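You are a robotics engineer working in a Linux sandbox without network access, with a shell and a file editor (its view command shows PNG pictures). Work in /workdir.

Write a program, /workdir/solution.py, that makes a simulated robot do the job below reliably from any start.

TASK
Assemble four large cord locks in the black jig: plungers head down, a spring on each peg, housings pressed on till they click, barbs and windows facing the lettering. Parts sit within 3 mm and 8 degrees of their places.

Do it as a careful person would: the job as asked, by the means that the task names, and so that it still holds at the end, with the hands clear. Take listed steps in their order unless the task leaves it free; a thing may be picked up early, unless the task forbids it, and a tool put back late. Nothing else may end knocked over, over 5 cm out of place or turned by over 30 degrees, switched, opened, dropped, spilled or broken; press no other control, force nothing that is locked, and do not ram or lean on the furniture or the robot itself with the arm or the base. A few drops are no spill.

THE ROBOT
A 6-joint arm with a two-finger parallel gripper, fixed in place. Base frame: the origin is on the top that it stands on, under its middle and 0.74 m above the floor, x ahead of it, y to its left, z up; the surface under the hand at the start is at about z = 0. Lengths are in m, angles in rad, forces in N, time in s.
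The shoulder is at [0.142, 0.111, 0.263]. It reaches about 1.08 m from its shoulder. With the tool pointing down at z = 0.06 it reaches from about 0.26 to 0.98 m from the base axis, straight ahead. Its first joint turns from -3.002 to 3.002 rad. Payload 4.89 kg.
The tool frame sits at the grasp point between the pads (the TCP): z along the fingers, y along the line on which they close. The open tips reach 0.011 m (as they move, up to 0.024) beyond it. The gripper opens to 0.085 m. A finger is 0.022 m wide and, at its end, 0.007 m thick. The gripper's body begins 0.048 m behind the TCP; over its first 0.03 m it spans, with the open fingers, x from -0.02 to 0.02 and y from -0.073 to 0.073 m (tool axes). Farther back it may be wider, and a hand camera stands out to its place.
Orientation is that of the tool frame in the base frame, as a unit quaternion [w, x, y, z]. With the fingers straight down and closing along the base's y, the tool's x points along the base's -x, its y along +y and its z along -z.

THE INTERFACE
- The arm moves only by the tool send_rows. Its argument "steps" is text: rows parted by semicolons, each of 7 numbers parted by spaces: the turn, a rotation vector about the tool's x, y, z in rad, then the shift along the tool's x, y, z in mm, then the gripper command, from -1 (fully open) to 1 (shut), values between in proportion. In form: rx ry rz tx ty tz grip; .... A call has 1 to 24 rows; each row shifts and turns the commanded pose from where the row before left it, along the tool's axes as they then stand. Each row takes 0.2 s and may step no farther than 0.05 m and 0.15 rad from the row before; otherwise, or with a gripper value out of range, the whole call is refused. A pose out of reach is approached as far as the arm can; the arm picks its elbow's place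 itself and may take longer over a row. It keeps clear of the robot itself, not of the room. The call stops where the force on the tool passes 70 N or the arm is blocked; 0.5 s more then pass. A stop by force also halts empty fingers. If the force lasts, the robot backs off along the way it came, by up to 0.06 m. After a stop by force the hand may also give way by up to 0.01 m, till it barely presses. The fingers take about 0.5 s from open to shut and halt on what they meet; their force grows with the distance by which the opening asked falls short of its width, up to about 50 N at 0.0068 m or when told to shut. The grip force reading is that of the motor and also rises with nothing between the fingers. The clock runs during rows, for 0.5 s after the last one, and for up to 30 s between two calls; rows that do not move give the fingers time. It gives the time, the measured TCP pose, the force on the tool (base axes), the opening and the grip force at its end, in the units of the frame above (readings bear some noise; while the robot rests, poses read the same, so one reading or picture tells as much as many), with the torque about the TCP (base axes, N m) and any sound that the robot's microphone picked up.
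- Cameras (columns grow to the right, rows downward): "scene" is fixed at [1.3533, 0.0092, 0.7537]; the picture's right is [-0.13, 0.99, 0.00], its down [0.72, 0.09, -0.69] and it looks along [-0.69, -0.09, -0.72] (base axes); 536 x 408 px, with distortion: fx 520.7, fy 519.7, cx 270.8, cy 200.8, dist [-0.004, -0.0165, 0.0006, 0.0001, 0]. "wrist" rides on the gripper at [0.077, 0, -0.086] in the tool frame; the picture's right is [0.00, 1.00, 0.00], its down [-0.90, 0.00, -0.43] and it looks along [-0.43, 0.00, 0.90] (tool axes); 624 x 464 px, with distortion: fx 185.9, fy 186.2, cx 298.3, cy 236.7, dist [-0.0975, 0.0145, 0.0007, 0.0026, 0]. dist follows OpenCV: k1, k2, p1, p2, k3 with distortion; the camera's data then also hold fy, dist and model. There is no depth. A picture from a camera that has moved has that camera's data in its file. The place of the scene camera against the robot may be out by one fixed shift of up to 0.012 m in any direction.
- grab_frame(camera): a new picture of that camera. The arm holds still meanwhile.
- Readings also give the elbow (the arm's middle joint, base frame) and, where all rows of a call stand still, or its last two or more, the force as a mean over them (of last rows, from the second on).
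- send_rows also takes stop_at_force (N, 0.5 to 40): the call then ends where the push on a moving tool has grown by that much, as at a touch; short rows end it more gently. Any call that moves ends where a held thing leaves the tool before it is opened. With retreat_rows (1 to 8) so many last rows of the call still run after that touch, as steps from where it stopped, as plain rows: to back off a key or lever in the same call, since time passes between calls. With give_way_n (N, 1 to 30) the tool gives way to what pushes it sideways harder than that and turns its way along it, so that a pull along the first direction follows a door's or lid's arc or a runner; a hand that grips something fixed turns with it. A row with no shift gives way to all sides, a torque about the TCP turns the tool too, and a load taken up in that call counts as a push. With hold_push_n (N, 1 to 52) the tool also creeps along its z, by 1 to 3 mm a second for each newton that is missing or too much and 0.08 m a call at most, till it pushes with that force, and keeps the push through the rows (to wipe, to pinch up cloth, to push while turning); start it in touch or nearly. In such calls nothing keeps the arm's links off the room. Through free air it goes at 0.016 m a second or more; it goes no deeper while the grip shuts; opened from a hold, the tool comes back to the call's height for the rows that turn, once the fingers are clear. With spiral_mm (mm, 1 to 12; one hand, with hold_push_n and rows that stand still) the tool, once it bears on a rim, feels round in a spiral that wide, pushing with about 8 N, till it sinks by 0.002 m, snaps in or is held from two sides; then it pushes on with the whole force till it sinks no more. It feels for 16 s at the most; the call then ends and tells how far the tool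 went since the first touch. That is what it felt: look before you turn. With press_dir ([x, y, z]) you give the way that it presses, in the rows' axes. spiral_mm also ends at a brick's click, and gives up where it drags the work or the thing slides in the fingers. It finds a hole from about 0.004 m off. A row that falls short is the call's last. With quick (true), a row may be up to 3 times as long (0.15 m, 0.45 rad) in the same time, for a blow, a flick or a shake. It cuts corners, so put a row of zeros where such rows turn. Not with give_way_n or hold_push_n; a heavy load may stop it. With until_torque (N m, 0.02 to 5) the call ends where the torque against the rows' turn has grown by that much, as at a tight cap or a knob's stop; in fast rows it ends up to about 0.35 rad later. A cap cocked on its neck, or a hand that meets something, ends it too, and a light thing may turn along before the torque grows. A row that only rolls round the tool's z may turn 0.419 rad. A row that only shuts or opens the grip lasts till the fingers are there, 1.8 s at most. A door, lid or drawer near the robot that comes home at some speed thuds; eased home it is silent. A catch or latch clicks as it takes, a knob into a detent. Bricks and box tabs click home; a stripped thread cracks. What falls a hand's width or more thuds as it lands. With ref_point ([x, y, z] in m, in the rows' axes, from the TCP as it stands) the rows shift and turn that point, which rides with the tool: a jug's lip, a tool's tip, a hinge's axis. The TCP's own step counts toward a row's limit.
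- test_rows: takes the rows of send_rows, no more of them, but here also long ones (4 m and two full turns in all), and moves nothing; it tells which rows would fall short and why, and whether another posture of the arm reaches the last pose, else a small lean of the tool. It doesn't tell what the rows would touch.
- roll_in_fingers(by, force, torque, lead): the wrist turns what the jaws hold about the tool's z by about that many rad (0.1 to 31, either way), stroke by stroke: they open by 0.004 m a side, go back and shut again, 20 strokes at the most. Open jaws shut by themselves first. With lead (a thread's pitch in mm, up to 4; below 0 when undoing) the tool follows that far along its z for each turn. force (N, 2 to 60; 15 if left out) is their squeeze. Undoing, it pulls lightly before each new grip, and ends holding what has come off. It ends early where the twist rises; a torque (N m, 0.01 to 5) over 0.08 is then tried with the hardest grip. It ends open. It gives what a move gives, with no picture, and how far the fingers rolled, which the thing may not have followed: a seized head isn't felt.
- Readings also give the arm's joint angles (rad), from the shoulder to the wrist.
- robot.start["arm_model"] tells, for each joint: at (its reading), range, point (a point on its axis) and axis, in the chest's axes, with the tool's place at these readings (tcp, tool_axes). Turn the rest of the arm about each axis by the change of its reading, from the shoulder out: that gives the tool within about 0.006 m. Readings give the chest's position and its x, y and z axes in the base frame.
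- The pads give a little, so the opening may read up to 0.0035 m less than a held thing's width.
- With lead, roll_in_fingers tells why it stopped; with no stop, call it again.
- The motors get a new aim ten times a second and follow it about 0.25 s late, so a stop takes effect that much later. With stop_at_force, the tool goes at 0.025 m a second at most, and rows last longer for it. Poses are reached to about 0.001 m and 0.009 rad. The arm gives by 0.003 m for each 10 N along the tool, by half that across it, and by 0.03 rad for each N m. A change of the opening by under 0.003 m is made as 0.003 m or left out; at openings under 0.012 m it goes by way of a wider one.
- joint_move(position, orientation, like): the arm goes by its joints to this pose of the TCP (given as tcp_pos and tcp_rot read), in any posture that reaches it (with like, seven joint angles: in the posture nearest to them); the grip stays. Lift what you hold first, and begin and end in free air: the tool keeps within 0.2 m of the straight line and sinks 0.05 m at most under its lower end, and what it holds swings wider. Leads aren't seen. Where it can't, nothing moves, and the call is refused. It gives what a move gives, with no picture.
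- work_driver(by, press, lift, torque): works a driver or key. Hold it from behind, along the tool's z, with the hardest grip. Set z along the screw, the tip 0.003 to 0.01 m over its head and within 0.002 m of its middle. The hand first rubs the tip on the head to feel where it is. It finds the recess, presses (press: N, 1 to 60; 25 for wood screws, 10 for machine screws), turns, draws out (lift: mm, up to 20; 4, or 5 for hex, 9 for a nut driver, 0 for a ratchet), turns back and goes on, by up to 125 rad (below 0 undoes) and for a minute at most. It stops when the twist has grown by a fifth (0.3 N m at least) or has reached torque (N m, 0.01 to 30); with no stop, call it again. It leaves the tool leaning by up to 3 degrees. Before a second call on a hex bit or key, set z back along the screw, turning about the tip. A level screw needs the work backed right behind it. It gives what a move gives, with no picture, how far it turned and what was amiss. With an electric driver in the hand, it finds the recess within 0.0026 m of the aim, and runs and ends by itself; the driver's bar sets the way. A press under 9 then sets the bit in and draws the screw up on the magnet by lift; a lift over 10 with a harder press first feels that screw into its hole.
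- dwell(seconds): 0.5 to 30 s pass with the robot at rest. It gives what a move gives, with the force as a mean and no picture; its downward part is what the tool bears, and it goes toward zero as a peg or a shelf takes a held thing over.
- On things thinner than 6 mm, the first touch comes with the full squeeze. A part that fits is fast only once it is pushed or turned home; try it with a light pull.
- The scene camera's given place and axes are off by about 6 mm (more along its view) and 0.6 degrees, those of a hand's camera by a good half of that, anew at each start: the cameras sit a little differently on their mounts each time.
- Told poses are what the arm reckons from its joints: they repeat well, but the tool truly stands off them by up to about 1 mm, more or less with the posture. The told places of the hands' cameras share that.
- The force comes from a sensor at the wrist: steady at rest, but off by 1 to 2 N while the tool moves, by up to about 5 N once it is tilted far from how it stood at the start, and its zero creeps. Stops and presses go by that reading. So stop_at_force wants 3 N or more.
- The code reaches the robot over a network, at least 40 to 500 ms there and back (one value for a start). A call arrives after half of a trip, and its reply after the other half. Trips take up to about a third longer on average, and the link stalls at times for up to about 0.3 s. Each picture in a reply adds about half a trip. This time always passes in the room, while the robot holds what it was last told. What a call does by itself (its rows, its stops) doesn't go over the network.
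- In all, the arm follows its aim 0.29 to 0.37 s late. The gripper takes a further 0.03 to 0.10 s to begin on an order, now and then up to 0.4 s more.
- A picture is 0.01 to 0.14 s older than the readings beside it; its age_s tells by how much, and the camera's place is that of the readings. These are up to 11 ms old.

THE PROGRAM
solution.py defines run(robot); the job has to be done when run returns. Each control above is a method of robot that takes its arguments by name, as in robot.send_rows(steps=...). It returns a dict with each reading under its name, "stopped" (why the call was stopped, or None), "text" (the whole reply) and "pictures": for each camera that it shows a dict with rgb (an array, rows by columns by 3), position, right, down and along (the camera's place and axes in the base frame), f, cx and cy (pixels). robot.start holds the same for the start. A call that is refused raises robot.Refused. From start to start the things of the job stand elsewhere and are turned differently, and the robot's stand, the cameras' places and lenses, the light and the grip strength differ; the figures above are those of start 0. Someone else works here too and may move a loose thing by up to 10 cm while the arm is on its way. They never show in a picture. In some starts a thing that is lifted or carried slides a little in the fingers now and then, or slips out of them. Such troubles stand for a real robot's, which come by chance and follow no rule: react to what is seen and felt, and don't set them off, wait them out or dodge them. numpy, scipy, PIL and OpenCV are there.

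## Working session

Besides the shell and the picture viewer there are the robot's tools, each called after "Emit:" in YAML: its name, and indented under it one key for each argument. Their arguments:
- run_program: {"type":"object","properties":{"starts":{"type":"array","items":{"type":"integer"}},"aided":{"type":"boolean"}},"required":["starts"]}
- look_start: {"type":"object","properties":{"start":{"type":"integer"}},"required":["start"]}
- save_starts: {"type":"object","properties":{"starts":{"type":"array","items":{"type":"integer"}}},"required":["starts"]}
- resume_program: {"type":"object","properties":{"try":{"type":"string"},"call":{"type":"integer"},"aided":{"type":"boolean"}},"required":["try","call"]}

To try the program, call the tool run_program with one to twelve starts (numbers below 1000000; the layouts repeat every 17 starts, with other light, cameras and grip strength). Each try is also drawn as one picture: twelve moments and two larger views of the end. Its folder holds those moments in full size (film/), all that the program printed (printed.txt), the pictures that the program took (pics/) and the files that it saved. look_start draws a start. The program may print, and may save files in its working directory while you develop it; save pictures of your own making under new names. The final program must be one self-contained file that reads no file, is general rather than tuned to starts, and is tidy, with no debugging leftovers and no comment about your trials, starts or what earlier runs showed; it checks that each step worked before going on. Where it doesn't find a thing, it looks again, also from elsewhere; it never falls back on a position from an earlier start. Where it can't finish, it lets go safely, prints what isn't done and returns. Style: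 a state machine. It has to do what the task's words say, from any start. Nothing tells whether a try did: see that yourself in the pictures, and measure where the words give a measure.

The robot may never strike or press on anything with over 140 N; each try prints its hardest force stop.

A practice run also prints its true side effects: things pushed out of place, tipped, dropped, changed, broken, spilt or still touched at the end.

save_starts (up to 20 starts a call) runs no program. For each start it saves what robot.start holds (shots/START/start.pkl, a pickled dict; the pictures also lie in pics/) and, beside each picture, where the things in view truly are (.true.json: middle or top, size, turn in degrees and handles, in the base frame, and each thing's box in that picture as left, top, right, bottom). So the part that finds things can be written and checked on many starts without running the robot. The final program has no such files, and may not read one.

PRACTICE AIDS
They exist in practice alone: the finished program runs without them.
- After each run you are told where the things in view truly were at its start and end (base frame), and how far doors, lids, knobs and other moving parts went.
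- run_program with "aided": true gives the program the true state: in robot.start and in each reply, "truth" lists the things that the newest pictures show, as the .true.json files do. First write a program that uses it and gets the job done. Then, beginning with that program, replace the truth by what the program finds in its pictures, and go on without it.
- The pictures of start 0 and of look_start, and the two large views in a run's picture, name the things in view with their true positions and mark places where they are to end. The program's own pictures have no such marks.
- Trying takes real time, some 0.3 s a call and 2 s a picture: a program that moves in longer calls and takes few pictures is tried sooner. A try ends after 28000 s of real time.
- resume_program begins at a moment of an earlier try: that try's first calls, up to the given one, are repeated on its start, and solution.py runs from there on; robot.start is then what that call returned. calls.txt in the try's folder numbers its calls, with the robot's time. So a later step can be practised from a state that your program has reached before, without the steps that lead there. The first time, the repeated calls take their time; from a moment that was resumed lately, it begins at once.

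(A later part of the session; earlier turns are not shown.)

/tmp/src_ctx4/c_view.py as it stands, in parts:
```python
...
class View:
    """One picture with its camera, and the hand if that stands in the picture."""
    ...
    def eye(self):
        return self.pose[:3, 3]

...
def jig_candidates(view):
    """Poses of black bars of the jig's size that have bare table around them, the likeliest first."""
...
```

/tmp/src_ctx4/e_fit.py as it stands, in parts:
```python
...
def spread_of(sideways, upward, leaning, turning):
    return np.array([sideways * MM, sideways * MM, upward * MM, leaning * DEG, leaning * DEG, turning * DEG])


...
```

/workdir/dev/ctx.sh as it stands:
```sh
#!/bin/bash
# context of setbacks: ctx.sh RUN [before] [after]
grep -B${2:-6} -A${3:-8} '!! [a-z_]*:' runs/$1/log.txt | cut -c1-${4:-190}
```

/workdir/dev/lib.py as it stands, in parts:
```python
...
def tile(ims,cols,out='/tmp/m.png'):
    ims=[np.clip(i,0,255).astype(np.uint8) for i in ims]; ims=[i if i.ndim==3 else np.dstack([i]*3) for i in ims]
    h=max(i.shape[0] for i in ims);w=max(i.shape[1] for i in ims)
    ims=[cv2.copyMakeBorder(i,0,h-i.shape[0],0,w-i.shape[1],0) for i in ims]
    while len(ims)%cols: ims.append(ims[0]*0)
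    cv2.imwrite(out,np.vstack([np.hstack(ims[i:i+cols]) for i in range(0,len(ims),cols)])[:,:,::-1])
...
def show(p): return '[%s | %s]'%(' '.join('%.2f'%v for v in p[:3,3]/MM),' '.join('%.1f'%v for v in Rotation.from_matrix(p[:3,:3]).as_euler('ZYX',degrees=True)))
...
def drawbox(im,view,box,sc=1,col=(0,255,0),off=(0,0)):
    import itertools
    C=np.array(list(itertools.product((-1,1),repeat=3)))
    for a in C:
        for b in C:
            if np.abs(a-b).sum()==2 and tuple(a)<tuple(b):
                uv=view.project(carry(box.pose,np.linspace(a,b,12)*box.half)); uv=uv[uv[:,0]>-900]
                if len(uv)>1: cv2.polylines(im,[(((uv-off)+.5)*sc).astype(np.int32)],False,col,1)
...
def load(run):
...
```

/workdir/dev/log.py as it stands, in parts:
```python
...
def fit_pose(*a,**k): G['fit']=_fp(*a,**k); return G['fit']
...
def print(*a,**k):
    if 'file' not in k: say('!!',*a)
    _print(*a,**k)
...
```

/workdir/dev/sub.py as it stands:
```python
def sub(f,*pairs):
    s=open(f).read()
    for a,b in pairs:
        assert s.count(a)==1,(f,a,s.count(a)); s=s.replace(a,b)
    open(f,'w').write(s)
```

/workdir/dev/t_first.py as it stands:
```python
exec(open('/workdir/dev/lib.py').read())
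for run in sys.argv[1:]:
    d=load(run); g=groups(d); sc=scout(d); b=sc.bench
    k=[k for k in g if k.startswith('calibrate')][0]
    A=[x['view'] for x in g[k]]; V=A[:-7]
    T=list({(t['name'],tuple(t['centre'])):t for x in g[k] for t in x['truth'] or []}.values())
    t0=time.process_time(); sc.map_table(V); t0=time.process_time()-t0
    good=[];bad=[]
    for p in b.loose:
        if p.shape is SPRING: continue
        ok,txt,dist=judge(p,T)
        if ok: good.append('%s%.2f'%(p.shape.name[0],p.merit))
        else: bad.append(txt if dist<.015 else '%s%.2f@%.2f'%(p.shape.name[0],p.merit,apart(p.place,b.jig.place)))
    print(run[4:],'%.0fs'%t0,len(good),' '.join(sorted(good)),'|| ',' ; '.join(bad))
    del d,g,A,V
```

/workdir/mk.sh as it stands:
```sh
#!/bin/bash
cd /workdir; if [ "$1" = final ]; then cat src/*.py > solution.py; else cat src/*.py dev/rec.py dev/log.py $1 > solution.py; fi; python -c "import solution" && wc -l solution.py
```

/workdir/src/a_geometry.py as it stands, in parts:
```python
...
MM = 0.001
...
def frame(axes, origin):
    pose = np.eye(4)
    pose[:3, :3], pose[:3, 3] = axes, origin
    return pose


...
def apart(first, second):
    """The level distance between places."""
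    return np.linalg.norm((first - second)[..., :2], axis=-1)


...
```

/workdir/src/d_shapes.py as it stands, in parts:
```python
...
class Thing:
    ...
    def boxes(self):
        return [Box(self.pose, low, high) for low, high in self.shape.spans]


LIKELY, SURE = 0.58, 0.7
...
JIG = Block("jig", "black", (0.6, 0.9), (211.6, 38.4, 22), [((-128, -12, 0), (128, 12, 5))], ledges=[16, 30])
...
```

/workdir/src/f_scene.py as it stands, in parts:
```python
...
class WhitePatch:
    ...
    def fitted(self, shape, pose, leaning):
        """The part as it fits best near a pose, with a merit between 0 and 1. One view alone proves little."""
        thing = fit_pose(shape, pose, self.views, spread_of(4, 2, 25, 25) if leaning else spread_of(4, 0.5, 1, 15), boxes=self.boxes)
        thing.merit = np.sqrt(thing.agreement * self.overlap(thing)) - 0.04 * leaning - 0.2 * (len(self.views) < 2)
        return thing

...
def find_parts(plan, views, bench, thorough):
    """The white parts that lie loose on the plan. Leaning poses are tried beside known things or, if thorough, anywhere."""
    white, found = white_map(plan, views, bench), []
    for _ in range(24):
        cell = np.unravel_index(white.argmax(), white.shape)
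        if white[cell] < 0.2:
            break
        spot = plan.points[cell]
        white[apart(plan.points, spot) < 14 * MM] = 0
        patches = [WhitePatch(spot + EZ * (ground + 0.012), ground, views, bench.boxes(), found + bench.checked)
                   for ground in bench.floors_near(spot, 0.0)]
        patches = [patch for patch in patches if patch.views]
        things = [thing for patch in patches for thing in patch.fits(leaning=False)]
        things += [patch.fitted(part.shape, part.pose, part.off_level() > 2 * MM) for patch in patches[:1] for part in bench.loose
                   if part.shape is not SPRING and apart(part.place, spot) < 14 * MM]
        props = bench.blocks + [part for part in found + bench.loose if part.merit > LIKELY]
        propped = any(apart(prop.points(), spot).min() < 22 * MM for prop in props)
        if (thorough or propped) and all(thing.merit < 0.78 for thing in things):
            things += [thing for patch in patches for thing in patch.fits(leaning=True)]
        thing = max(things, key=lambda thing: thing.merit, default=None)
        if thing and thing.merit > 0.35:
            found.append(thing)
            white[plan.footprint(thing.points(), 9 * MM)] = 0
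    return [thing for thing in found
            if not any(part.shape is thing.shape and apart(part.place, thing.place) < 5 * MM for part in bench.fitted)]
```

```bash
cd /workdir && R="028_start49 028_start53 028_start59 025_start56 025_start55 025_start48 024_start45 024_start41 024_start37 023_start6 023_start1 023_start13"; python dev/t_first.py $R; cp src/f_scene.py /tmp/f_scene.bak; python - <<'E'
exec(open('dev/sub.py').read())
sub('src/f_scene.py',
('''        thing = fit_pose(shape, pose, self.views, spread_of(4, 2, 25, 25) if leaning else spread_of(4, 0.5, 1, 15), boxes=self.boxes)
''','''        spread = spread_of(4, 2, 25, 25) if leaning else spread_of(5, 0.5, 1, 25)
        thing = fit_pose(shape, pose, self.views, spread, (5, 4, 3, 2, 1.5, 1, 1), self.boxes)
'''))
E
echo; python dev/t_first.py $R
```

```text
start49 18s 7 h0.76 h0.82 h0.83 p0.58 p0.71 p0.75 p0.76 ||  H 0.65(0.60) d[ 0.4 -1.1 -0.6] tilt 114/134 h
start53 10s 6 h0.72 h0.78 h0.81 h0.82 p0.63 p0.71 ||  P 0.46(0.35) d[-5.7 -7.2 -9.1] tilt 90/0 p ; P 0.42(0.31) d[0.7 3.4 0.3] tilt 0/0 p
start59 13s 7 h0.76 h0.80 h0.82 h0.88 p0.57 p0.70 p0.72 ||  P 0.38(0.33) d[ 3.9 -6.6  0.2] tilt 0/0 p ; P 0.42(0.34) d[-2.3 -8.6  0.2] tilt 0/0 p ; H 0.37(0.23) d[-4.7  6.2  1.2] tilt 0/0 p
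start56 15s 7 h0.80 h0.82 h0.83 h0.84 p0.72 p0.73 p0.76 ||  P 0.39(0.33) d[0.2 3.2 0.4] tilt 0/0 p
start55 17s 8 h0.80 h0.84 h0.88 h0.88 p0.52 p0.77 p0.78 p0.78 ||  H 0.56(0.53) d[1.7 3.7 6.2] tilt 70/90 h
start48 16s 8 h0.81 h0.81 h0.82 h0.87 p0.63 p0.67 p0.72 p0.79 ||  P 0.48(0.70) d[-0.1 -1.8  2.3] tilt 21/0 p ; H 0.39(0.29) d[-2.8  8.5 10.2] tilt 92/90 h
start45 15s 8 h0.82 h0.82 h0.83 h0.86 p0.61 p0.69 p0.72 p0.79 ||  P 0.47(0.40) d[ 0.8 11.   5.6] tilt 124/90 h
start41 14s 8 h0.77 h0.77 h0.78 h0.86 p0.67 p0.70 p0.73 p0.75 ||  
start37 15s 8 h0.75 h0.81 h0.82 h0.85 p0.66 p0.69 p0.72 p0.80 ||  
start6 15s 8 h0.82 h0.82 h0.85 h0.88 p0.71 p0.76 p0.78 p0.80 ||  
start1 11s 8 h0.73 h0.84 h0.85 h0.87 p0.69 p0.71 p0.73 p0.78 ||  P 0.47(0.45) d[-1.   5.6  3.2] tilt 79/0 p
start13 17s 8 h0.84 h0.87 h0.87 h0.88 p0.70 p0.77 p0.79 p0.80 ||  

start49 18s 8 h0.74 h0.76 h0.81 h0.83 p0.71 p0.73 p0.75 p0.76 ||  h0.35@0.14
start53 10s 7 h0.72 h0.79 h0.81 h0.82 p0.47 p0.63 p0.71 ||  P 0.47(0.36) d[-5.7 -7.3 -9.1] tilt 90/0 p
start59 13s 8 h0.76 h0.80 h0.82 h0.88 p0.59 p0.69 p0.72 p0.82 ||  P 0.39(0.33) d[ 3.5 -6.2  0.2] tilt 0/0 p ; P 0.45(0.33) d[-0.8 -6.3  0.2] tilt 0/0 p
start56 15s 8 h0.80 h0.82 h0.83 h0.84 p0.58 p0.72 p0.73 p0.76 ||  
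start55 18s 8 h0.80 h0.84 h0.88 h0.88 p0.69 p0.77 p0.78 p0.78 ||  H 0.56(0.48) d[1.6 3.2 2.7] tilt 105/90 h
start48 17s 9 h0.81 h0.81 h0.82 h0.87 p0.64 p0.65 p0.67 p0.72 p0.78 ||  H 0.44(0.37) d[-1.8  7.   9.6] tilt 101/90 h
start45 16s 8 h0.82 h0.82 h0.83 h0.86 p0.62 p0.69 p0.73 p0.79 ||  P 0.49(0.43) d[ 0.7 11.2  5.6] tilt 122/90 h
start41 14s 8 h0.77 h0.78 h0.78 h0.86 p0.67 p0.70 p0.73 p0.75 ||  
start37 16s 8 h0.75 h0.81 h0.82 h0.85 p0.66 p0.69 p0.72 p0.80 ||  
start6 15s 8 h0.82 h0.82 h0.85 h0.88 p0.71 p0.76 p0.78 p0.80 ||  
start1 11s 8 h0.73 h0.84 h0.85 h0.87 p0.68 p0.71 p0.73 p0.78 ||  P 0.49(0.49) d[-0.7  5.   3.7] tilt 83/0 p
start13 18s 8 h0.84 h0.87 h0.87 h0.88 p0.70 p0.77 p0.79 p0.80 ||  
```

```bash
cd /workdir && python - <<'E'
exec(open('dev/sub.py').read())
sub('src/f_scene.py',
('''    return [thing for thing in found
            if not any(part.shape is thing.shape and apart(part.place, thing.place) < 5 * MM for part in bench.fitted)]
''','''    return [thing for thing in found
            if not any(part.shape is thing.shape and apart(part.place, thing.place) < 5 * MM for part in bench.fitted)
            and not any(thing.merit < min(other.merit, LIKELY) and apart(other.place, thing.place) < 14 * MM for other in found)]
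'''))
E
python dev/t_first.py 028_start59 025_start55 025_start48 && python dev/t_box.py 023_start1 024_start37 025_start55 && ./mk.sh
```

```text
start59 13s 8 h0.76 h0.80 h0.82 h0.88 p0.59 p0.69 p0.72 p0.82 ||  
start55 16s 8 h0.80 h0.84 h0.88 h0.88 p0.69 p0.77 p0.78 p0.78 ||  
start48 14s 9 h0.81 h0.81 h0.82 h0.87 p0.64 p0.65 p0.67 p0.72 p0.78 ||  
2342 solution.py
```

Emit:
run_program:
  starts: [68,76,78,79,80,84]
  aided: true

```text
start 68: the program ran to its end; ended at 1399 s after 728 calls; force stops 0; side effects: none; picture: runs/029_start68/film.png
truly, at the start (base frame, m): large lock plunger middle [0.851, -0.18, 0.012], turned -144.0 degrees; large lock spring middle [0.666, -0.075, 0.023], turned -178.0 degrees; large lock plunger middle [0.866, 0.027, 0.012], turned -42.0 degrees; large lock spring middle [0.628, -0.077, 0.023], turned -178.0 degrees; large lock plunger middle [0.741, -0.105, 0.012], turned 2.0 degrees; large lock spring middle [0.59, -0.078, 0.023], turned -178.0 degrees; large lock plunger middle [0.943, -0.121, 0.012], turned -125.0 degrees; large lock spring middle [0.552, -0.08, 0.023], turned -178.0 degrees; large lock housing middle [0.769, 0.043, 0.007], turned 9.0 degrees; large lock housing middle [0.694, 0.0, 0.007], turned -161.0 degrees; large lock housing middle [0.924, -0.182, 0.007], turned -148.0 degrees; large lock housing middle [0.51, -0.013, 0.007], turned 140.0 degrees; spring rack middle [0.609, -0.077, 0.011], turned -178.0 degrees; yellow drawcord middle [0.464, -0.077, 0.003]; yellow cord tip middle [0.484, -0.164, 0.006], turned -180.0 degrees; red drawcord middle [0.377, -0.077, 0.003]
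truly, at the end (base frame, m): large lock plunger middle [0.726, -0.145, 0.028], turned 180.0 degrees; large lock plunger middle [0.673, -0.145, 0.028], turned 180.0 degrees; large lock plunger middle [0.83, -0.145, 0.028], turned -180.0 degrees; large lock plunger middle [0.778, -0.145, 0.028], turned 180.0 degrees; large lock housing middle [0.778, -0.145, 0.037], turned 180.0 degrees; large lock housing middle [0.726, -0.145, 0.037], turned -180.0 degrees; large lock housing middle [0.83, -0.145, 0.037], turned -180.0 degrees; large lock housing middle [0.673, -0.145, 0.037], turned 180.0 degrees; spring rack middle [0.608, -0.077, 0.011], turned -178.0 degrees; housing rack middle [0.751, -0.235, 0.011], turned -180.0 degrees; yellow cord tip middle [0.484, -0.164, 0.006], turned -180.0 degrees; plunger rack middle [0.856, -0.05, 0.007], turned -180.0 degrees; yellow drawcord middle [0.464, -0.077, 0.003]; yellow cord tip middle [0.442, -0.164, 0.006], turned -180.0 degrees; leaflet middle [0.839, -0.397, 0.133], turned 174.0 degrees; red cord tip middle [0.398, -0.164, 0.006], turned -180.0 degrees
find_jig: stopped on the way
find_jig: stopped on the way
find_jig: stopped on the way
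find_jig: stopped on the way
find_jig: stopped on the way
find_jig: stopped on the way
find_jig: stopped on the way
find_jig: stopped on the way
clicked 4 setbacks 8 cpu 83
calls 728 pics 195 t 1398

start 76: the program ran to its end; ended at 1284 s after 690 calls; force stops 0; side effects: none; picture: runs/029_start76/film.png
truly, at the start (base frame, m): large lock plunger middle [0.715, 0.05, 0.012], turned 157.0 degrees; large lock spring middle [0.629, -0.018, 0.023], turned 178.0 degrees; large lock plunger middle [0.976, -0.055, 0.012], turned 114.0 degrees; large lock spring middle [0.591, -0.017, 0.023], turned 178.0 degrees; large lock plunger middle [0.502, -0.28, 0.012], turned 10.0 degrees; large lock spring middle [0.553, -0.016, 0.023], turned 178.0 degrees; large lock plunger middle [0.715, -0.099, 0.012], turned 119.0 degrees; large lock spring middle [0.515, -0.015, 0.023], turned 178.0 degrees; large lock housing middle [0.928, 0.005, 0.007], turned -84.0 degrees; large lock housing middle [0.639, -0.103, 0.007], turned 91.0 degrees; large lock housing middle [0.564, -0.252, 0.007], turned 171.0 degrees; large lock housing middle [0.851, 0.019, 0.007], turned 164.0 degrees; yellow cord tip middle [0.435, -0.164, 0.006], turned 180.0 degrees; housing rack middle [0.703, -0.235, 0.011], turned 180.0 degrees; spring rack middle [0.572, -0.017, 0.011], turned 178.0 degrees; yellow cord tip middle [0.394, -0.164, 0.006], turned -180.0 degrees
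truly, at the end (base frame, m): large lock housing middle [0.625, -0.145, 0.037], turned 180.0 degrees; large lock housing middle [0.677, -0.145, 0.037], turned -180.0 degrees; large lock housing middle [0.781, -0.145, 0.037], turned 180.0 degrees; large lock housing middle [0.729, -0.145, 0.037], turned -180.0 degrees; housing rack middle [0.703, -0.235, 0.011], turned 180.0 degrees; spring rack middle [0.573, -0.017, 0.011], turned 178.0 degrees; yellow cord tip middle [0.435, -0.164, 0.006], turned 180.0 degrees; plunger rack middle [0.808, -0.05, 0.007], turned 180.0 degrees; yellow drawcord middle [0.415, -0.078, 0.003]; yellow cord tip middle [0.394, -0.164, 0.006], turned -180.0 degrees; leaflet middle [0.801, -0.396, 0.133], turned -177.0 degrees; red cord tip middle [0.349, -0.164, 0.006], turned 180.0 degrees; red drawcord middle [0.328, -0.078, 0.003]; red cord tip middle [0.308, -0.164, 0.006], turned -180.0 degrees; white cord tip middle [0.263, -0.164, 0.006], turned 180.0 degrees
clicked 4 setbacks 0 cpu 94
calls 690 pics 164 t 1284

start 78: the program ran to its end; ended at 2071 s after 982 calls; force stops 0; side effects: none; picture: runs/029_start78/film.png
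truly, at the start (base frame, m): large lock plunger middle [0.802, -0.075, 0.012], turned 63.0 degrees; large lock plunger middle [0.675, -0.092, 0.012], turned -152.0 degrees; large lock spring middle [0.596, -0.158, 0.023], turned 177.0 degrees; large lock plunger middle [0.507, -0.084, 0.012], turned -108.0 degrees; large lock spring middle [0.558, -0.156, 0.023], turned 177.0 degrees; large lock plunger middle [0.92, -0.303, 0.012], turned -109.0 degrees; large lock spring middle [0.52, -0.154, 0.023], turned 177.0 degrees; large lock housing middle [0.954, -0.131, 0.007], turned 139.0 degrees; large lock housing middle [0.847, -0.07, 0.007], turned 174.0 degrees; large lock housing middle [0.855, -0.197, 0.007], turned 99.0 degrees; large lock housing middle [0.859, -0.31, 0.007], turned 139.0 degrees
truly, at the end (base frame, m): large lock housing middle [0.625, -0.245, 0.037], turned 180.0 degrees; large lock housing middle [0.729, -0.245, 0.037], turned -180.0 degrees; large lock housing middle [0.677, -0.245, 0.037], turned -180.0 degrees; large lock housing middle [0.781, -0.245, 0.037], turned -180.0 degrees; spring rack middle [0.578, -0.158, 0.011], turned 177.0 degrees; housing rack middle [0.703, -0.335, 0.011], turned 180.0 degrees; yellow cord tip middle [0.435, -0.264, 0.006], turned 180.0 degrees; plunger rack middle [0.808, -0.15, 0.007], turned 180.0 degrees; leaflet middle [0.714, -0.506, 0.133], turned -179.0 degrees; yellow drawcord middle [0.415, -0.178, 0.003]; yellow cord tip middle [0.394, -0.264, 0.006], turned -180.0 degrees
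fit: stopped on the way
take_off: the plunger does not sit as it should
fit: stopped on the way
solution.py:2299: UserWarning: Gimbal lock detected. Setting third angle to zero since it is not possible to uniquely determine all angles.
  if after: after(self,r,*a,**k)
solution.py:2297: UserWarning: Gimbal lock detected. Setting third angle to zero since it is not possible to uniquely determine all angles.
  if before: before(self,*a,**k)
solution.py:2325: UserWarning: Gimbal lock detected. Setting third angle to zero since it is not possible to uniquely determine all angles.
  _wrap(Worker,'pick',before=_gr,after=lambda w,r,p,g:_inhand(w,'lifted'))
move: stopped on the way
fit: the spring is not in the fingers as it should be
fit: the spring is not in the fingers as it should be
clicked 4 setbacks 6 cpu 173
calls 982 pics 238 t 2071

start 79: the program ran to its end; ended at 1218 s after 642 calls; force stops 0; side effects: none; picture: runs/029_start79/film.png
truly, at the start (base frame, m): large lock plunger middle [0.488, 0.436, 0.012], turned 60.0 degrees; large lock plunger middle [0.574, 0.515, 0.012], turned -136.0 degrees; large lock plunger middle [0.485, 0.26, 0.012], turned -171.0 degrees; large lock plunger middle [0.443, 0.7, 0.012], turned -160.0 degrees; large lock housing middle [0.554, 0.667, 0.007], turned -114.0 degrees; large lock housing middle [0.652, 0.352, 0.012], turned 46.0 degrees; large lock housing middle [0.467, 0.322, 0.007], turned -40.0 degrees; large lock housing middle [0.483, 0.605, 0.007], turned 148.0 degrees; spring rack middle [0.423, 0.502, 0.011], turned -129.0 degrees
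truly, at the end (base frame, m): large lock plunger middle [0.546, 0.411, 0.028], turned -135.0 degrees; large lock plunger middle [0.583, 0.448, 0.028], turned -135.0 degrees; large lock plunger middle [0.619, 0.485, 0.028], turned -135.0 degrees; large lock plunger middle [0.509, 0.375, 0.028], turned -135.0 degrees; large lock housing middle [0.509, 0.375, 0.037], turned -135.0 degrees; large lock housing middle [0.619, 0.485, 0.037], turned -135.0 degrees; large lock housing middle [0.546, 0.411, 0.037], turned -135.0 degrees; large lock housing middle [0.583, 0.448, 0.037], turned -135.0 degrees; housing rack middle [0.627, 0.366, 0.011], turned -135.0 degrees; spring rack middle [0.422, 0.501, 0.011], turned -129.0 degrees; yellow cord tip middle [0.389, 0.227, 0.006], turned -135.0 degrees; plunger rack middle [0.571, 0.571, 0.007], turned -135.0 degrees; yellow drawcord middle [0.313, 0.274, 0.003]; yellow cord tip middle [0.359, 0.198, 0.006], turned -135.0 degrees; leaflet middle [0.803, 0.286, 0.133], turned -134.0 degrees; red cord tip middle [0.328, 0.167, 0.006], turned -135.0 degrees
fit: the spring is not in the fingers as it should be
clicked 4 setbacks 1 cpu 74
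calls 642 pics 151 t 1217

start 80: the program ran to its end; ended at 1404 s after 642 calls; force stops 0; side effects: none; picture: runs/029_start80/film.png
truly, at the start (base frame, m): large lock plunger middle [0.853, -0.171, 0.012], turned 37.0 degrees; large lock spring middle [0.621, -0.093, 0.023], turned 173.0 degrees; large lock plunger middle [0.681, 0.041, 0.012], turned -16.0 degrees; large lock plunger middle [0.488, -0.166, 0.012], turned -76.0 degrees; large lock plunger middle [0.499, -0.227, 0.012], turned -49.0 degrees; large lock housing middle [0.882, -0.064, 0.007], turned -156.0 degrees; large lock housing middle [0.743, 0.013, 0.007], turned -152.0 degrees; large lock housing middle [0.796, -0.197, 0.007], turned 126.0 degrees; large lock housing middle [0.769, -0.099, 0.007], turned -157.0 degrees; spring rack middle [0.564, -0.086, 0.011], turned 173.0 degrees; plunger rack middle [0.758, -0.05, 0.007], turned 180.0 degrees; yellow drawcord middle [0.365, -0.078, 0.003]; yellow cord tip middle [0.385, -0.164, 0.006], turned 180.0 degrees; housing rack middle [0.653, -0.235, 0.011], turned 180.0 degrees; yellow cord tip middle [0.344, -0.164, 0.006], turned -180.0 degrees; red drawcord middle [0.278, -0.078, 0.003]
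truly, at the end (base frame, m): large lock plunger middle [0.731, -0.145, 0.028], turned -180.0 degrees; large lock housing middle [0.627, -0.145, 0.037], turned -180.0 degrees; large lock housing middle [0.575, -0.145, 0.037], turned -180.0 degrees; large lock housing middle [0.731, -0.145, 0.037], turned -180.0 degrees; large lock housing middle [0.679, -0.145, 0.037], turned 180.0 degrees; spring rack middle [0.564, -0.086, 0.011], turned 173.0 degrees; housing rack middle [0.653, -0.235, 0.011], turned 180.0 degrees; yellow cord tip middle [0.385, -0.164, 0.006], turned 180.0 degrees; leaflet middle [0.617, -0.407, 0.133], turned 180.0 degrees; plunger rack middle [0.758, -0.05, 0.007], turned 180.0 degrees; yellow drawcord middle [0.365, -0.078, 0.003]; yellow cord tip middle [0.344, -0.164, 0.006], turned -180.0 degrees; red cord tip middle [0.299, -0.164, 0.006], turned 180.0 degrees; red drawcord middle [0.278, -0.078, 0.003]; red cord tip middle [0.258, -0.164, 0.006], turned -180.0 degrees; white cord tip middle [0.213, -0.164, 0.006], turned 180.0 degrees
clicked 4 setbacks 0 cpu 74
calls 642 pics 148 t 1404

start 84: the program ran to its end; ended at 1351 s after 681 calls; force stops 0; side effects: none; picture: runs/029_start84/film.png
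truly, at the start (base frame, m): large lock plunger middle [0.829, -0.278, 0.012], turned -13.0 degrees; large lock plunger middle [0.516, -0.059, 0.012], turned -146.0 degrees; large lock plunger middle [0.519, -0.201, 0.012], turned 19.0 degrees; large lock plunger middle [0.625, -0.119, 0.012], turned 61.0 degrees; large lock housing middle [0.447, -0.337, 0.007], turned -26.0 degrees; large lock housing middle [0.789, -0.148, 0.007], turned -5.0 degrees; large lock housing middle [0.559, -0.336, 0.007], turned -178.0 degrees; large lock housing middle [0.555, -0.137, 0.007], turned 179.0 degrees; plunger rack middle [0.703, -0.178, 0.007], turned 179.0 degrees; spring rack middle [0.586, -0.252, 0.011], turned -177.0 degrees; yellow drawcord middle [0.365, -0.228, 0.003]; yellow cord tip middle [0.385, -0.314, 0.006], turned 180.0 degrees; red drawcord middle [0.278, -0.228, 0.003]; yellow cord tip middle [0.344, -0.314, 0.006], turned -180.0 degrees
truly, at the end (base frame, m): large lock housing middle [0.731, -0.295, 0.037], turned -180.0 degrees; large lock housing middle [0.627, -0.295, 0.037], turned -179.0 degrees; large lock housing middle [0.679, -0.295, 0.037], turned -180.0 degrees; large lock housing middle [0.575, -0.295, 0.037], turned -179.0 degrees; spring rack middle [0.586, -0.252, 0.011], turned -177.0 degrees; housing rack middle [0.653, -0.385, 0.011], turned 180.0 degrees; plunger rack middle [0.703, -0.178, 0.007], turned 179.0 degrees; yellow cord tip middle [0.385, -0.314, 0.006], turned 180.0 degrees; yellow drawcord middle [0.365, -0.228, 0.003]; yellow cord tip middle [0.344, -0.314, 0.006], turned -180.0 degrees; leaflet middle [0.759, -0.537, 0.133], turned 174.0 degrees; red cord tip middle [0.299, -0.314, 0.006], turned 180.0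 degrees; red drawcord middle [0.278, -0.228, 0.003]; red cord tip middle [0.258, -0.314, 0.006], turned -180.0 degrees; white cord tip middle [0.213, -0.314, 0.006], turned 180.0 degrees; white drawcord middle [0.193, -0.228, 0.003]
clicked 4 setbacks 0 cpu 66
calls 681 pics 160 t 1351
```

```bash
cd /workdir; head -30 runs/029_start68/log.txt | cut -c1-220; echo -----; dev/ctx.sh 029_start78 5 4 200; echo ----; dev/ctx.sh 029_start79 4 3 200
```

```text
   0    0 == find_jig None None
  13   25    STOP stopped in row 5: the arm was blocked; the commanded pose is now the measured one [] w 85.1 None
  13   25 !! find_jig: stopped on the way
  13   25 == recover None None
  15   27    STOP stopped in row 2: the arm was blocked (forearm on something outside); the commanded pose is now the measured one [] w 85.1 None
  15   27 == find_jig None None
  28   52    STOP stopped in row 5: the arm was blocked (forearm on something outside); the commanded pose is now the measured one [] w 85.1 None
  28   52 !! find_jig: stopped on the way
  28   52 == recover None None
  30   55    STOP stopped in row 2: the arm was blocked (forearm on something outside); the commanded pose is now the measured one [] w 85.1 None
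  30   55 == find_jig None None
  43   80    STOP stopped in row 5: the arm was blocked; the commanded pose is now the measured one [] w 85.1 None
  43   80 !! find_jig: stopped on the way
  43   80 == recover None None
  45   83 == find_jig None None
  58  109    STOP stopped in row 5: the arm was blocked; the commanded pose is now the measured one [] w 85.1 None
  58  109 !! find_jig: stopped on the way
  58  109 == recover None None
  60  111 == find_jig None None
  73  137    STOP stopped in row 5: the arm was blocked; the commanded pose is now the measured one [] w 85.1 None
  73  137 !! find_jig: stopped on the way
  73  137 == recover None None
  75  139 == find_jig None None
  89  165    STOP stopped in row 5: the arm was blocked; the commanded pose is now the measured one [] w 85.1 None
  89  165 !! find_jig: stopped on the way
  89  165 == recover None None
  91  168 == find_jig None None
 104  194    STOP stopped in row 5: the arm was blocked; the commanded pose is now the measured one [] w 85.1 None
 104  194 !! find_jig: stopped on the way
 104  194 == recover None None
-----
  79  190 == fit 1 plunger
  79  190 pick w6.5 o18.5 tilt 0 camz 0.00 held [0.0 0.0 27.5 | 0.0 0.0 180.0] under 13.8
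  83  200    there True 0.82 [0.09 0.14 0.01]
  88  209    lifted w 6.3 [802.4 -75.0 30.5 | 62.4 -0.1 0.1] true [802 -75  32] y63 t3 d[-0.5  0.  -0.1]
  90  217    STOP stopped in row 5: the held thing left the tool; the commanded pose is now the measured one [] w 0.0 None
  90  217 !! fit: stopped on the way
  90  217 == recover 1 plunger
  95  223 == survey 1 plunger
  98  228 NEW large lock plunger [0.728, -0.244, 0.025] 179.0 90
 122  276 [('s', 0.9, 635, -161), ('s', 0.9, 597, -159), ('s', 0.9, 559, -157), ('s', 0.9, 521, -155), ('h', 0.85, 859, -310), ('h', 0.83, 954, -131), ('h', 0.82, 855, -197), ('h', 0.75, 847, -70), ('
 136  312 seated plunger False [0.2 0.3 -3.0 | 0.4 1.1 -2.9] 0.25 lead 2.9 true [ 728 -244   25] y179 t90 d[-1.2  1.7 -0.4]
 136  312 == take_off 1 plunger
 136  312 !! take_off: the plunger does not sit as it should
 136  312 == recover 1 plunger
 138  315 == survey 1 plunger
 164  367 [('s', 0.9, 635, -161), ('s', 0.9, 597, -159), ('s', 0.9, 559, -157), ('s', 0.9, 521, -155), ('h', 0.84, 954, -131), ('h', 0.85, 860, -310), ('h', 0.75, 848, -70), ('h', 0.82, 855, -197), ('
 164  367 == clear 1 plunger
--
 367  756 insp spring [559.8 -157.4 23.0 | -92.8 0.0 0.0] 0.90 lead 1.7 gr 14 true [ 559 -157   23] y177 t0 d[-0.8  0.4  0. ]
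 367  756 == fit 2 spring
 367  756 pick w4.3 o16.3 tilt 0 camz 0.00 held [0.0 0.0 25.2 | 180.0 0.0 180.0] under 24.0
 374  772    lifted w 5.0 [559.6 -157.2 43.2 | -93.0 -0.2 0.0] true [ 560 -157   43] y177 t1 d[ 0.4  0.2 -0.2]
 375  775    STOP stopped in row 13: the held thing left the tool; the commanded pose is now the measured one [] w 0.0 None
 375  775 !! fit: stopped on the way
 375  775 == recover 2 spring
 380  781 == survey 2 spring
 383  786 NEW large lock spring [0.633, -0.209, 0.002] 76.0 90
 383  786 NEW red cord tip [0.349, -0.264, 0.006] 180.0 90
--
 440  910 == move 3 spring
 440  910 pick w18.0 o26.0 tilt 0 camz -0.00 held [8.0 0.0 22.5 | -90.0 -90.0 0.0] under 0.7
 447  940    feel left 2.9 under 0.4 xy [-0.51 -0.25] F [ 0.1 -0.1  0.1] 
 454  950    lifted w 17.5 [633.1 -209.3 23.0 | 165.5 90.0 0.0] true [ 633 -209   23] y76 t90 d[-0.1  0.3 -0. ]
 455  954    STOP stopped in row 20: the held thing left the tool; the commanded pose is now the measured one [] w 0.0 None
 455  954 !! move: stopped on the way
 455  954 == recover 3 spring
 460  961 == survey 3 spring
 463  965 NEW large lock spring [0.645, -0.092, 0.002] 146.0 90
 480 1000 [('h', 0.9, 860, -311), ('h', 0.86, 955, -131), ('h', 0.87, 856, -197), ('h', 0.86, 848, -70), ('s', 0.68, 646, -92), ('s', 0.44, 732, -243), ('s', 0.4, 795, -248)]
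 489 1034 insp spring [645.5 -92.1 2.2 | 55.7 90.0 0.0] 0.79 lead 1.7 gr 0 true [645 -92   2] y146 t90 d[-0.5  0.1 -0.2]
 489 1034 == fit 3 spring
 489 1034 pick w4.3 o16.3 tilt 45 camz -0.71 held [4.3 -0.0 28.6 | 0.0 -45.0 180.0] under 0.5
 496 1051    feel left 2.7 under 0.2 xy [0.33 0.06] F [ 1.2 -0.7  1.6] 
 498 1054 !! fit: the spring is not in the fingers as it should be
 498 1054 == recover 3 spring
 503 1060 == survey 3 spring
 507 1071 NEW large lock spring [0.665, -0.13, 0.002] 174.0 90
 524 1106 [('h', 0.89, 860, -310), ('h', 0.85, 954, -131), ('h', 0.87, 855, -197), ('h', 0.85, 847, -70), ('s', 0.67, 666, -131)]
 532 1142 insp spring [665.6 -130.2 2.2 | 84.7 90.0 0.0] 0.78 lead 1.7 gr 0 true [ 665 -130    2] y174 t90 d[-0.6  0.2 -0.2]
 532 1142 == fit 3 spring
 532 1142 pick w4.3 o16.3 tilt 45 camz -0.71 held [4.3 0.0 28.6 | 0.0 -45.0 180.0] under 0.5
 537 1155    feel left 2.7 under 0.2 xy [-0.1   0.43] F [0.7 0.2 0.7] 
 543 1165 !! fit: the spring is not in the fingers as it should be
 543 1165 == recover 3 spring
 548 1171 == survey 3 spring
 552 1181 NEW large lock spring [0.662, -0.133, 0.002] 150.0 90
 569 1215 [('h', 0.9, 860, -311), ('h', 0.87, 855, -198), ('h', 0.85, 954, -131), ('h', 0.87, 847, -70), ('s', 0.69, 663, -134)]
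----
 235  441 insp spring [434.2 516.8 23.0 | 141.3 0.0 0.0] 0.90 lead 2.5 gr 14 true [435 517  23] y-129 t0 d[0.8 0.2 0. ]
 235  441 == fit 2 spring
 235  441 pick w4.3 o16.3 tilt 0 camz 0.00 held [0.0 0.0 25.2 | 180.0 0.0 180.0] under 24.0
 241  456    STOP stopped in row 3: the held thing left the tool; the commanded pose is now the measured one [] w 0.0 None
 241  456 !! fit: the spring is not in the fingers as it should be
 241  456 == recover 2 spring
 246  462 == survey 2 spring
 251  470 NEW white drawcord [0.191, 0.152, 0.003] None None
```

```bash
cd /workdir && sed -n 30,48p runs/029_start68/log.txt | cut -c1-200; cat > /tmp/a.py <<'E'
exec(open('/workdir/dev/lib.py').read())
d=load('029_start68'); ims=[]
for x in d['shots'][:12]:
    v=View(x['pic']); C=jig_candidates(v) if v.rgb.shape[1]==536 else []
    print(x['name'],x['call'],v.rgb.shape,show(frame(np.eye(3),x['read']['tcp_pos'])),[(round(float(s),2),show(p)) for s,p in C])
    im=v.rgb.copy()
    for s,p in C: drawbox(im,v,Thing(JIG,p).boxes()[0])
    if len(ims)<6: ims.append(im)
tile(ims,3)
E
python /tmp/a.py
```

```text
 104  194 == recover None None
 106  196 == find_jig None None
 119  221    STOP stopped in row 5: the arm was blocked; the commanded pose is now the measured one [] w 85.1 None
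 119  221 !! find_jig: stopped on the way
 119  221 == recover None None
 121  224 == find_jig None None
 141  263 == calibrate None None
 172  322 jig [751.5 -144.6 0.0 | -180.0 0.0 0.0] mount [-0.3 0.0 0.3 | -0.2 0.3 -0.4] [('s', 0.9), ('s', 0.9), ('s', 0.9), ('s', 0.9), ('h', 0.9), ('h', 0.83), ('h', 0.85), ('h', 0.79), ('p', 0.74), 
 178  365 insp plunger [741.5 -105.2 11.0 | 2.1 0.0 0.0] 0.72 lead 2.7 gr 0 true [ 741 -105   12] y2 t0 d[-0.5  0.2 -0.6]
 178  365 == fit 0 plunger
 178  365 pick w6.5 o14.5 tilt 0 camz 0.00 held [0.0 0.0 27.5 | 0.0 0.0 180.0] under 14.3
 182  375    there True 0.92 [0.29 0.02 0.01]
 187  384    lifted w 6.3 [741.6 -105.3 30.0 | 2.1 0.0 -0.1] true [ 742 -105   32] y2 t2 d[0.4 0.3 0.4]
 190  392    carried w 6.3 [829.3 -144.5 45.0 | -179.9 -0.2 -0.0] true [ 829 -144   47] y-180 t1 d[-0.3  0.5  0.4]
 202  410 seated plunger True [0.2 -0.2 0.4 | 0.2 0.1 -0.6] 0.76 lead 3.0 true [ 829 -144   28] y-180 t0 d[-0.3  0.4 -0.8]
 208  422 insp plunger [943.4 -120.6 11.3 | -124.7 0.0 0.0] 0.84 lead 2.3 gr 0 true [ 943 -121   12] y-125 t0 d[-0.4 -0.4 -0.9]
 208  422 == fit 1 plunger
 208  422 pick w6.5 o18.5 tilt 0 camz 0.00 held [0.0 0.0 27.5 | 0.0 0.0 180.0] under 14.5
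 211  429    there True 0.89 [ 0.19 -0.62  0.  ]
find_jig0 2 (408, 536, 3) [597.80 84.50 323.70 | 0.0 0.0 0.0] [(0.28, '[676.00 -136.00 0.00 | 152.0 0.0 0.0]'), (0.18, '[764.00 300.00 0.00 | 120.0 0.0 0.0]'), (0.18, '[612.00 -504.00 0.00 | 136.0 0.0 0.0]')]
find_jig0 4 (464, 624, 3) [602.40 -97.40 313.70 | 0.0 0.0 0.0] []
find_jig0 6 (464, 624, 3) [725.90 -162.50 314.10 | 0.0 0.0 0.0] []
find_jig0 8 (464, 624, 3) [723.10 372.60 313.60 | 0.0 0.0 0.0] []
find_jig0 10 (464, 624, 3) [792.70 250.50 314.80 | 0.0 0.0 0.0] []
find_jig0 12 (464, 624, 3) [551.60 -446.20 313.90 | 0.0 0.0 0.0] []
find_jig15 17 (408, 536, 3) [595.50 -484.80 315.60 | 0.0 0.0 0.0] [(0.28, '[676.00 -136.00 0.00 | 152.0 0.0 0.0]'), (0.19, '[760.00 300.00 0.00 | 120.0 0.0 0.0]'), (0.17, '[612.00 -504.00 0.00 | 136.0 0.0 0.0]')]
find_jig15 19 (464, 624, 3) [602.80 -97.60 314.20 | 0.0 0.0 0.0] []
find_jig15 21 (464, 624, 3) [727.00 -163.10 313.50 | 0.0 0.0 0.0] []
find_jig15 23 (464, 624, 3) [717.80 371.70 313.50 | 0.0 0.0 0.0] []
find_jig15 25 (464, 624, 3) [788.10 250.60 313.40 | 0.0 0.0 0.0] []
find_jig15 27 (464, 624, 3) [552.00 -446.50 314.00 | 0.0 0.0 0.0] []
```

View /tmp/m.png

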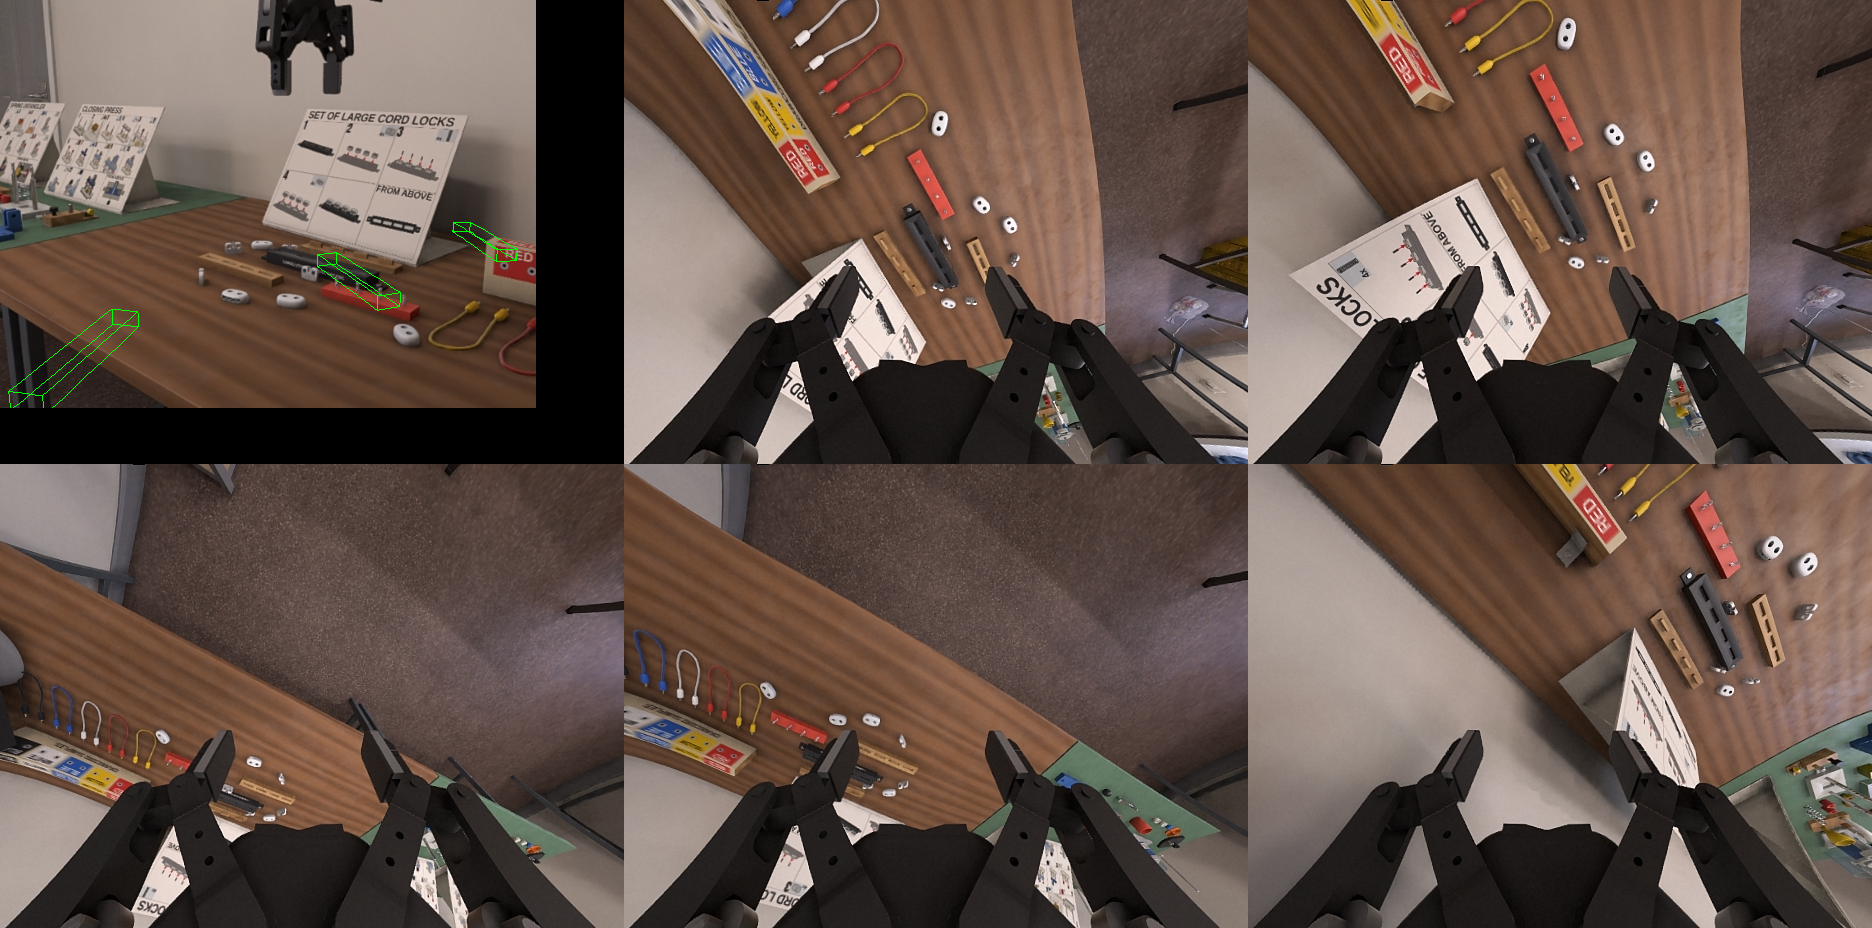

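Emit:
save_starts:
  starts: [1000,1001,1002,1003,1004,1005,1006,1007,1008,1009,1010,1011,1012,1013,1014,1015,1016,1017,1018,1019]

```text
shots/1000: start.pkl, pics/000_scene.true.json, pics/000_wrist.true.json
shots/1001: start.pkl, pics/000_scene.true.json, pics/000_wrist.true.json
shots/1002: start.pkl, pics/000_scene.true.json, pics/000_wrist.true.json
shots/1003: start.pkl, pics/000_scene.true.json, pics/000_wrist.true.json
shots/1004: start.pkl, pics/000_scene.true.json, pics/000_wrist.true.json
shots/1005: start.pkl, pics/000_scene.true.json, pics/000_wrist.true.json
shots/1006: start.pkl, pics/000_scene.true.json, pics/000_wrist.true.json
shots/1007: start.pkl, pics/000_scene.true.json, pics/000_wrist.true.json
shots/1008: start.pkl, pics/000_scene.true.json, pics/000_wrist.true.json
shots/1009: start.pkl, pics/000_scene.true.json, pics/000_wrist.true.json
shots/1010: start.pkl, pics/000_scene.true.json, pics/000_wrist.true.json
shots/1011: start.pkl, pics/000_scene.true.json, pics/000_wrist.true.json
shots/1012: start.pkl, pics/000_scene.true.json, pics/000_wrist.true.json
shots/1013: start.pkl, pics/000_scene.true.json, pics/000_wrist.true.json
shots/1014: start.pkl, pics/000_scene.true.json, pics/000_wrist.true.json
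shots/1015: start.pkl, pics/000_scene.true.json, pics/000_wrist.true.json
shots/1016: start.pkl, pics/000_scene.true.json, pics/000_wrist.true.json
shots/1017: start.pkl, pics/000_scene.true.json, pics/000_wrist.true.json
shots/1018: start.pkl, pics/000_scene.true.json, pics/000_wrist.true.json
shots/1019: start.pkl, pics/000_scene.true.json, pics/000_wrist.true.json
```

Emit:
save_starts:
  starts: [1020,1021,1022,1023,1024,1025,1026,1027,1028,1029,1030,1031,1032,1033,1034,1035,1036,1037,1038,1039]

```text
shots/1020: start.pkl, pics/000_scene.true.json, pics/000_wrist.true.json
shots/1021: start.pkl, pics/000_scene.true.json, pics/000_wrist.true.json
shots/1022: start.pkl, pics/000_scene.true.json, pics/000_wrist.true.json
shots/1023: start.pkl, pics/000_scene.true.json, pics/000_wrist.true.json
shots/1024: start.pkl, pics/000_scene.true.json, pics/000_wrist.true.json
shots/1025: start.pkl, pics/000_scene.true.json, pics/000_wrist.true.json
shots/1026: start.pkl, pics/000_scene.true.json, pics/000_wrist.true.json
shots/1027: start.pkl, pics/000_scene.true.json, pics/000_wrist.true.json
shots/1028: start.pkl, pics/000_scene.true.json, pics/000_wrist.true.json
shots/1029: start.pkl, pics/000_scene.true.json, pics/000_wrist.true.json
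shots/1030: start.pkl, pics/000_scene.true.json, pics/000_wrist.true.json
shots/1031: start.pkl, pics/000_scene.true.json, pics/000_wrist.true.json
shots/1032: start.pkl, pics/000_scene.true.json, pics/000_wrist.true.json
shots/1033: start.pkl, pics/000_scene.true.json, pics/000_wrist.true.json
shots/1034: start.pkl, pics/000_scene.true.json, pics/000_wrist.true.json
shots/1035: start.pkl, pics/000_scene.true.json, pics/000_wrist.true.json
shots/1036: start.pkl, pics/000_scene.true.json, pics/000_wrist.true.json
shots/1037: start.pkl, pics/000_scene.true.json, pics/000_wrist.true.json
shots/1038: start.pkl, pics/000_scene.true.json, pics/000_wrist.true.json
shots/1039: start.pkl, pics/000_scene.true.json, pics/000_wrist.true.json
```

Emit:
save_starts:
  starts: [1040,1041,1042,1043,1044,1045,1046,1047,1048,1049,1050,1051,1052,1053,1054,1055,1056,1057,1058,1059]

```text
shots/1040: start.pkl, pics/000_scene.true.json, pics/000_wrist.true.json
shots/1041: start.pkl, pics/000_scene.true.json, pics/000_wrist.true.json
shots/1042: start.pkl, pics/000_scene.true.json, pics/000_wrist.true.json
shots/1043: start.pkl, pics/000_scene.true.json, pics/000_wrist.true.json
shots/1044: start.pkl, pics/000_scene.true.json, pics/000_wrist.true.json
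shots/1045: start.pkl, pics/000_scene.true.json, pics/000_wrist.true.json
shots/1046: start.pkl, pics/000_scene.true.json, pics/000_wrist.true.json
shots/1047: start.pkl, pics/000_scene.true.json, pics/000_wrist.true.json
shots/1048: start.pkl, pics/000_scene.true.json, pics/000_wrist.true.json
shots/1049: start.pkl, pics/000_scene.true.json, pics/000_wrist.true.json
shots/1050: start.pkl, pics/000_scene.true.json, pics/000_wrist.true.json
shots/1051: start.pkl, pics/000_scene.true.json, pics/000_wrist.true.json
shots/1052: start.pkl, pics/000_scene.true.json, pics/000_wrist.true.json
shots/1053: start.pkl, pics/000_scene.true.json, pics/000_wrist.true.json
shots/1054: start.pkl, pics/000_scene.true.json, pics/000_wrist.true.json
shots/1055: start.pkl, pics/000_scene.true.json, pics/000_wrist.true.json
shots/1056: start.pkl, pics/000_scene.true.json, pics/000_wrist.true.json
shots/1057: start.pkl, pics/000_scene.true.json, pics/000_wrist.true.json
shots/1058: start.pkl, pics/000_scene.true.json, pics/000_wrist.true.json
shots/1059: start.pkl, pics/000_scene.true.json, pics/000_wrist.true.json
```

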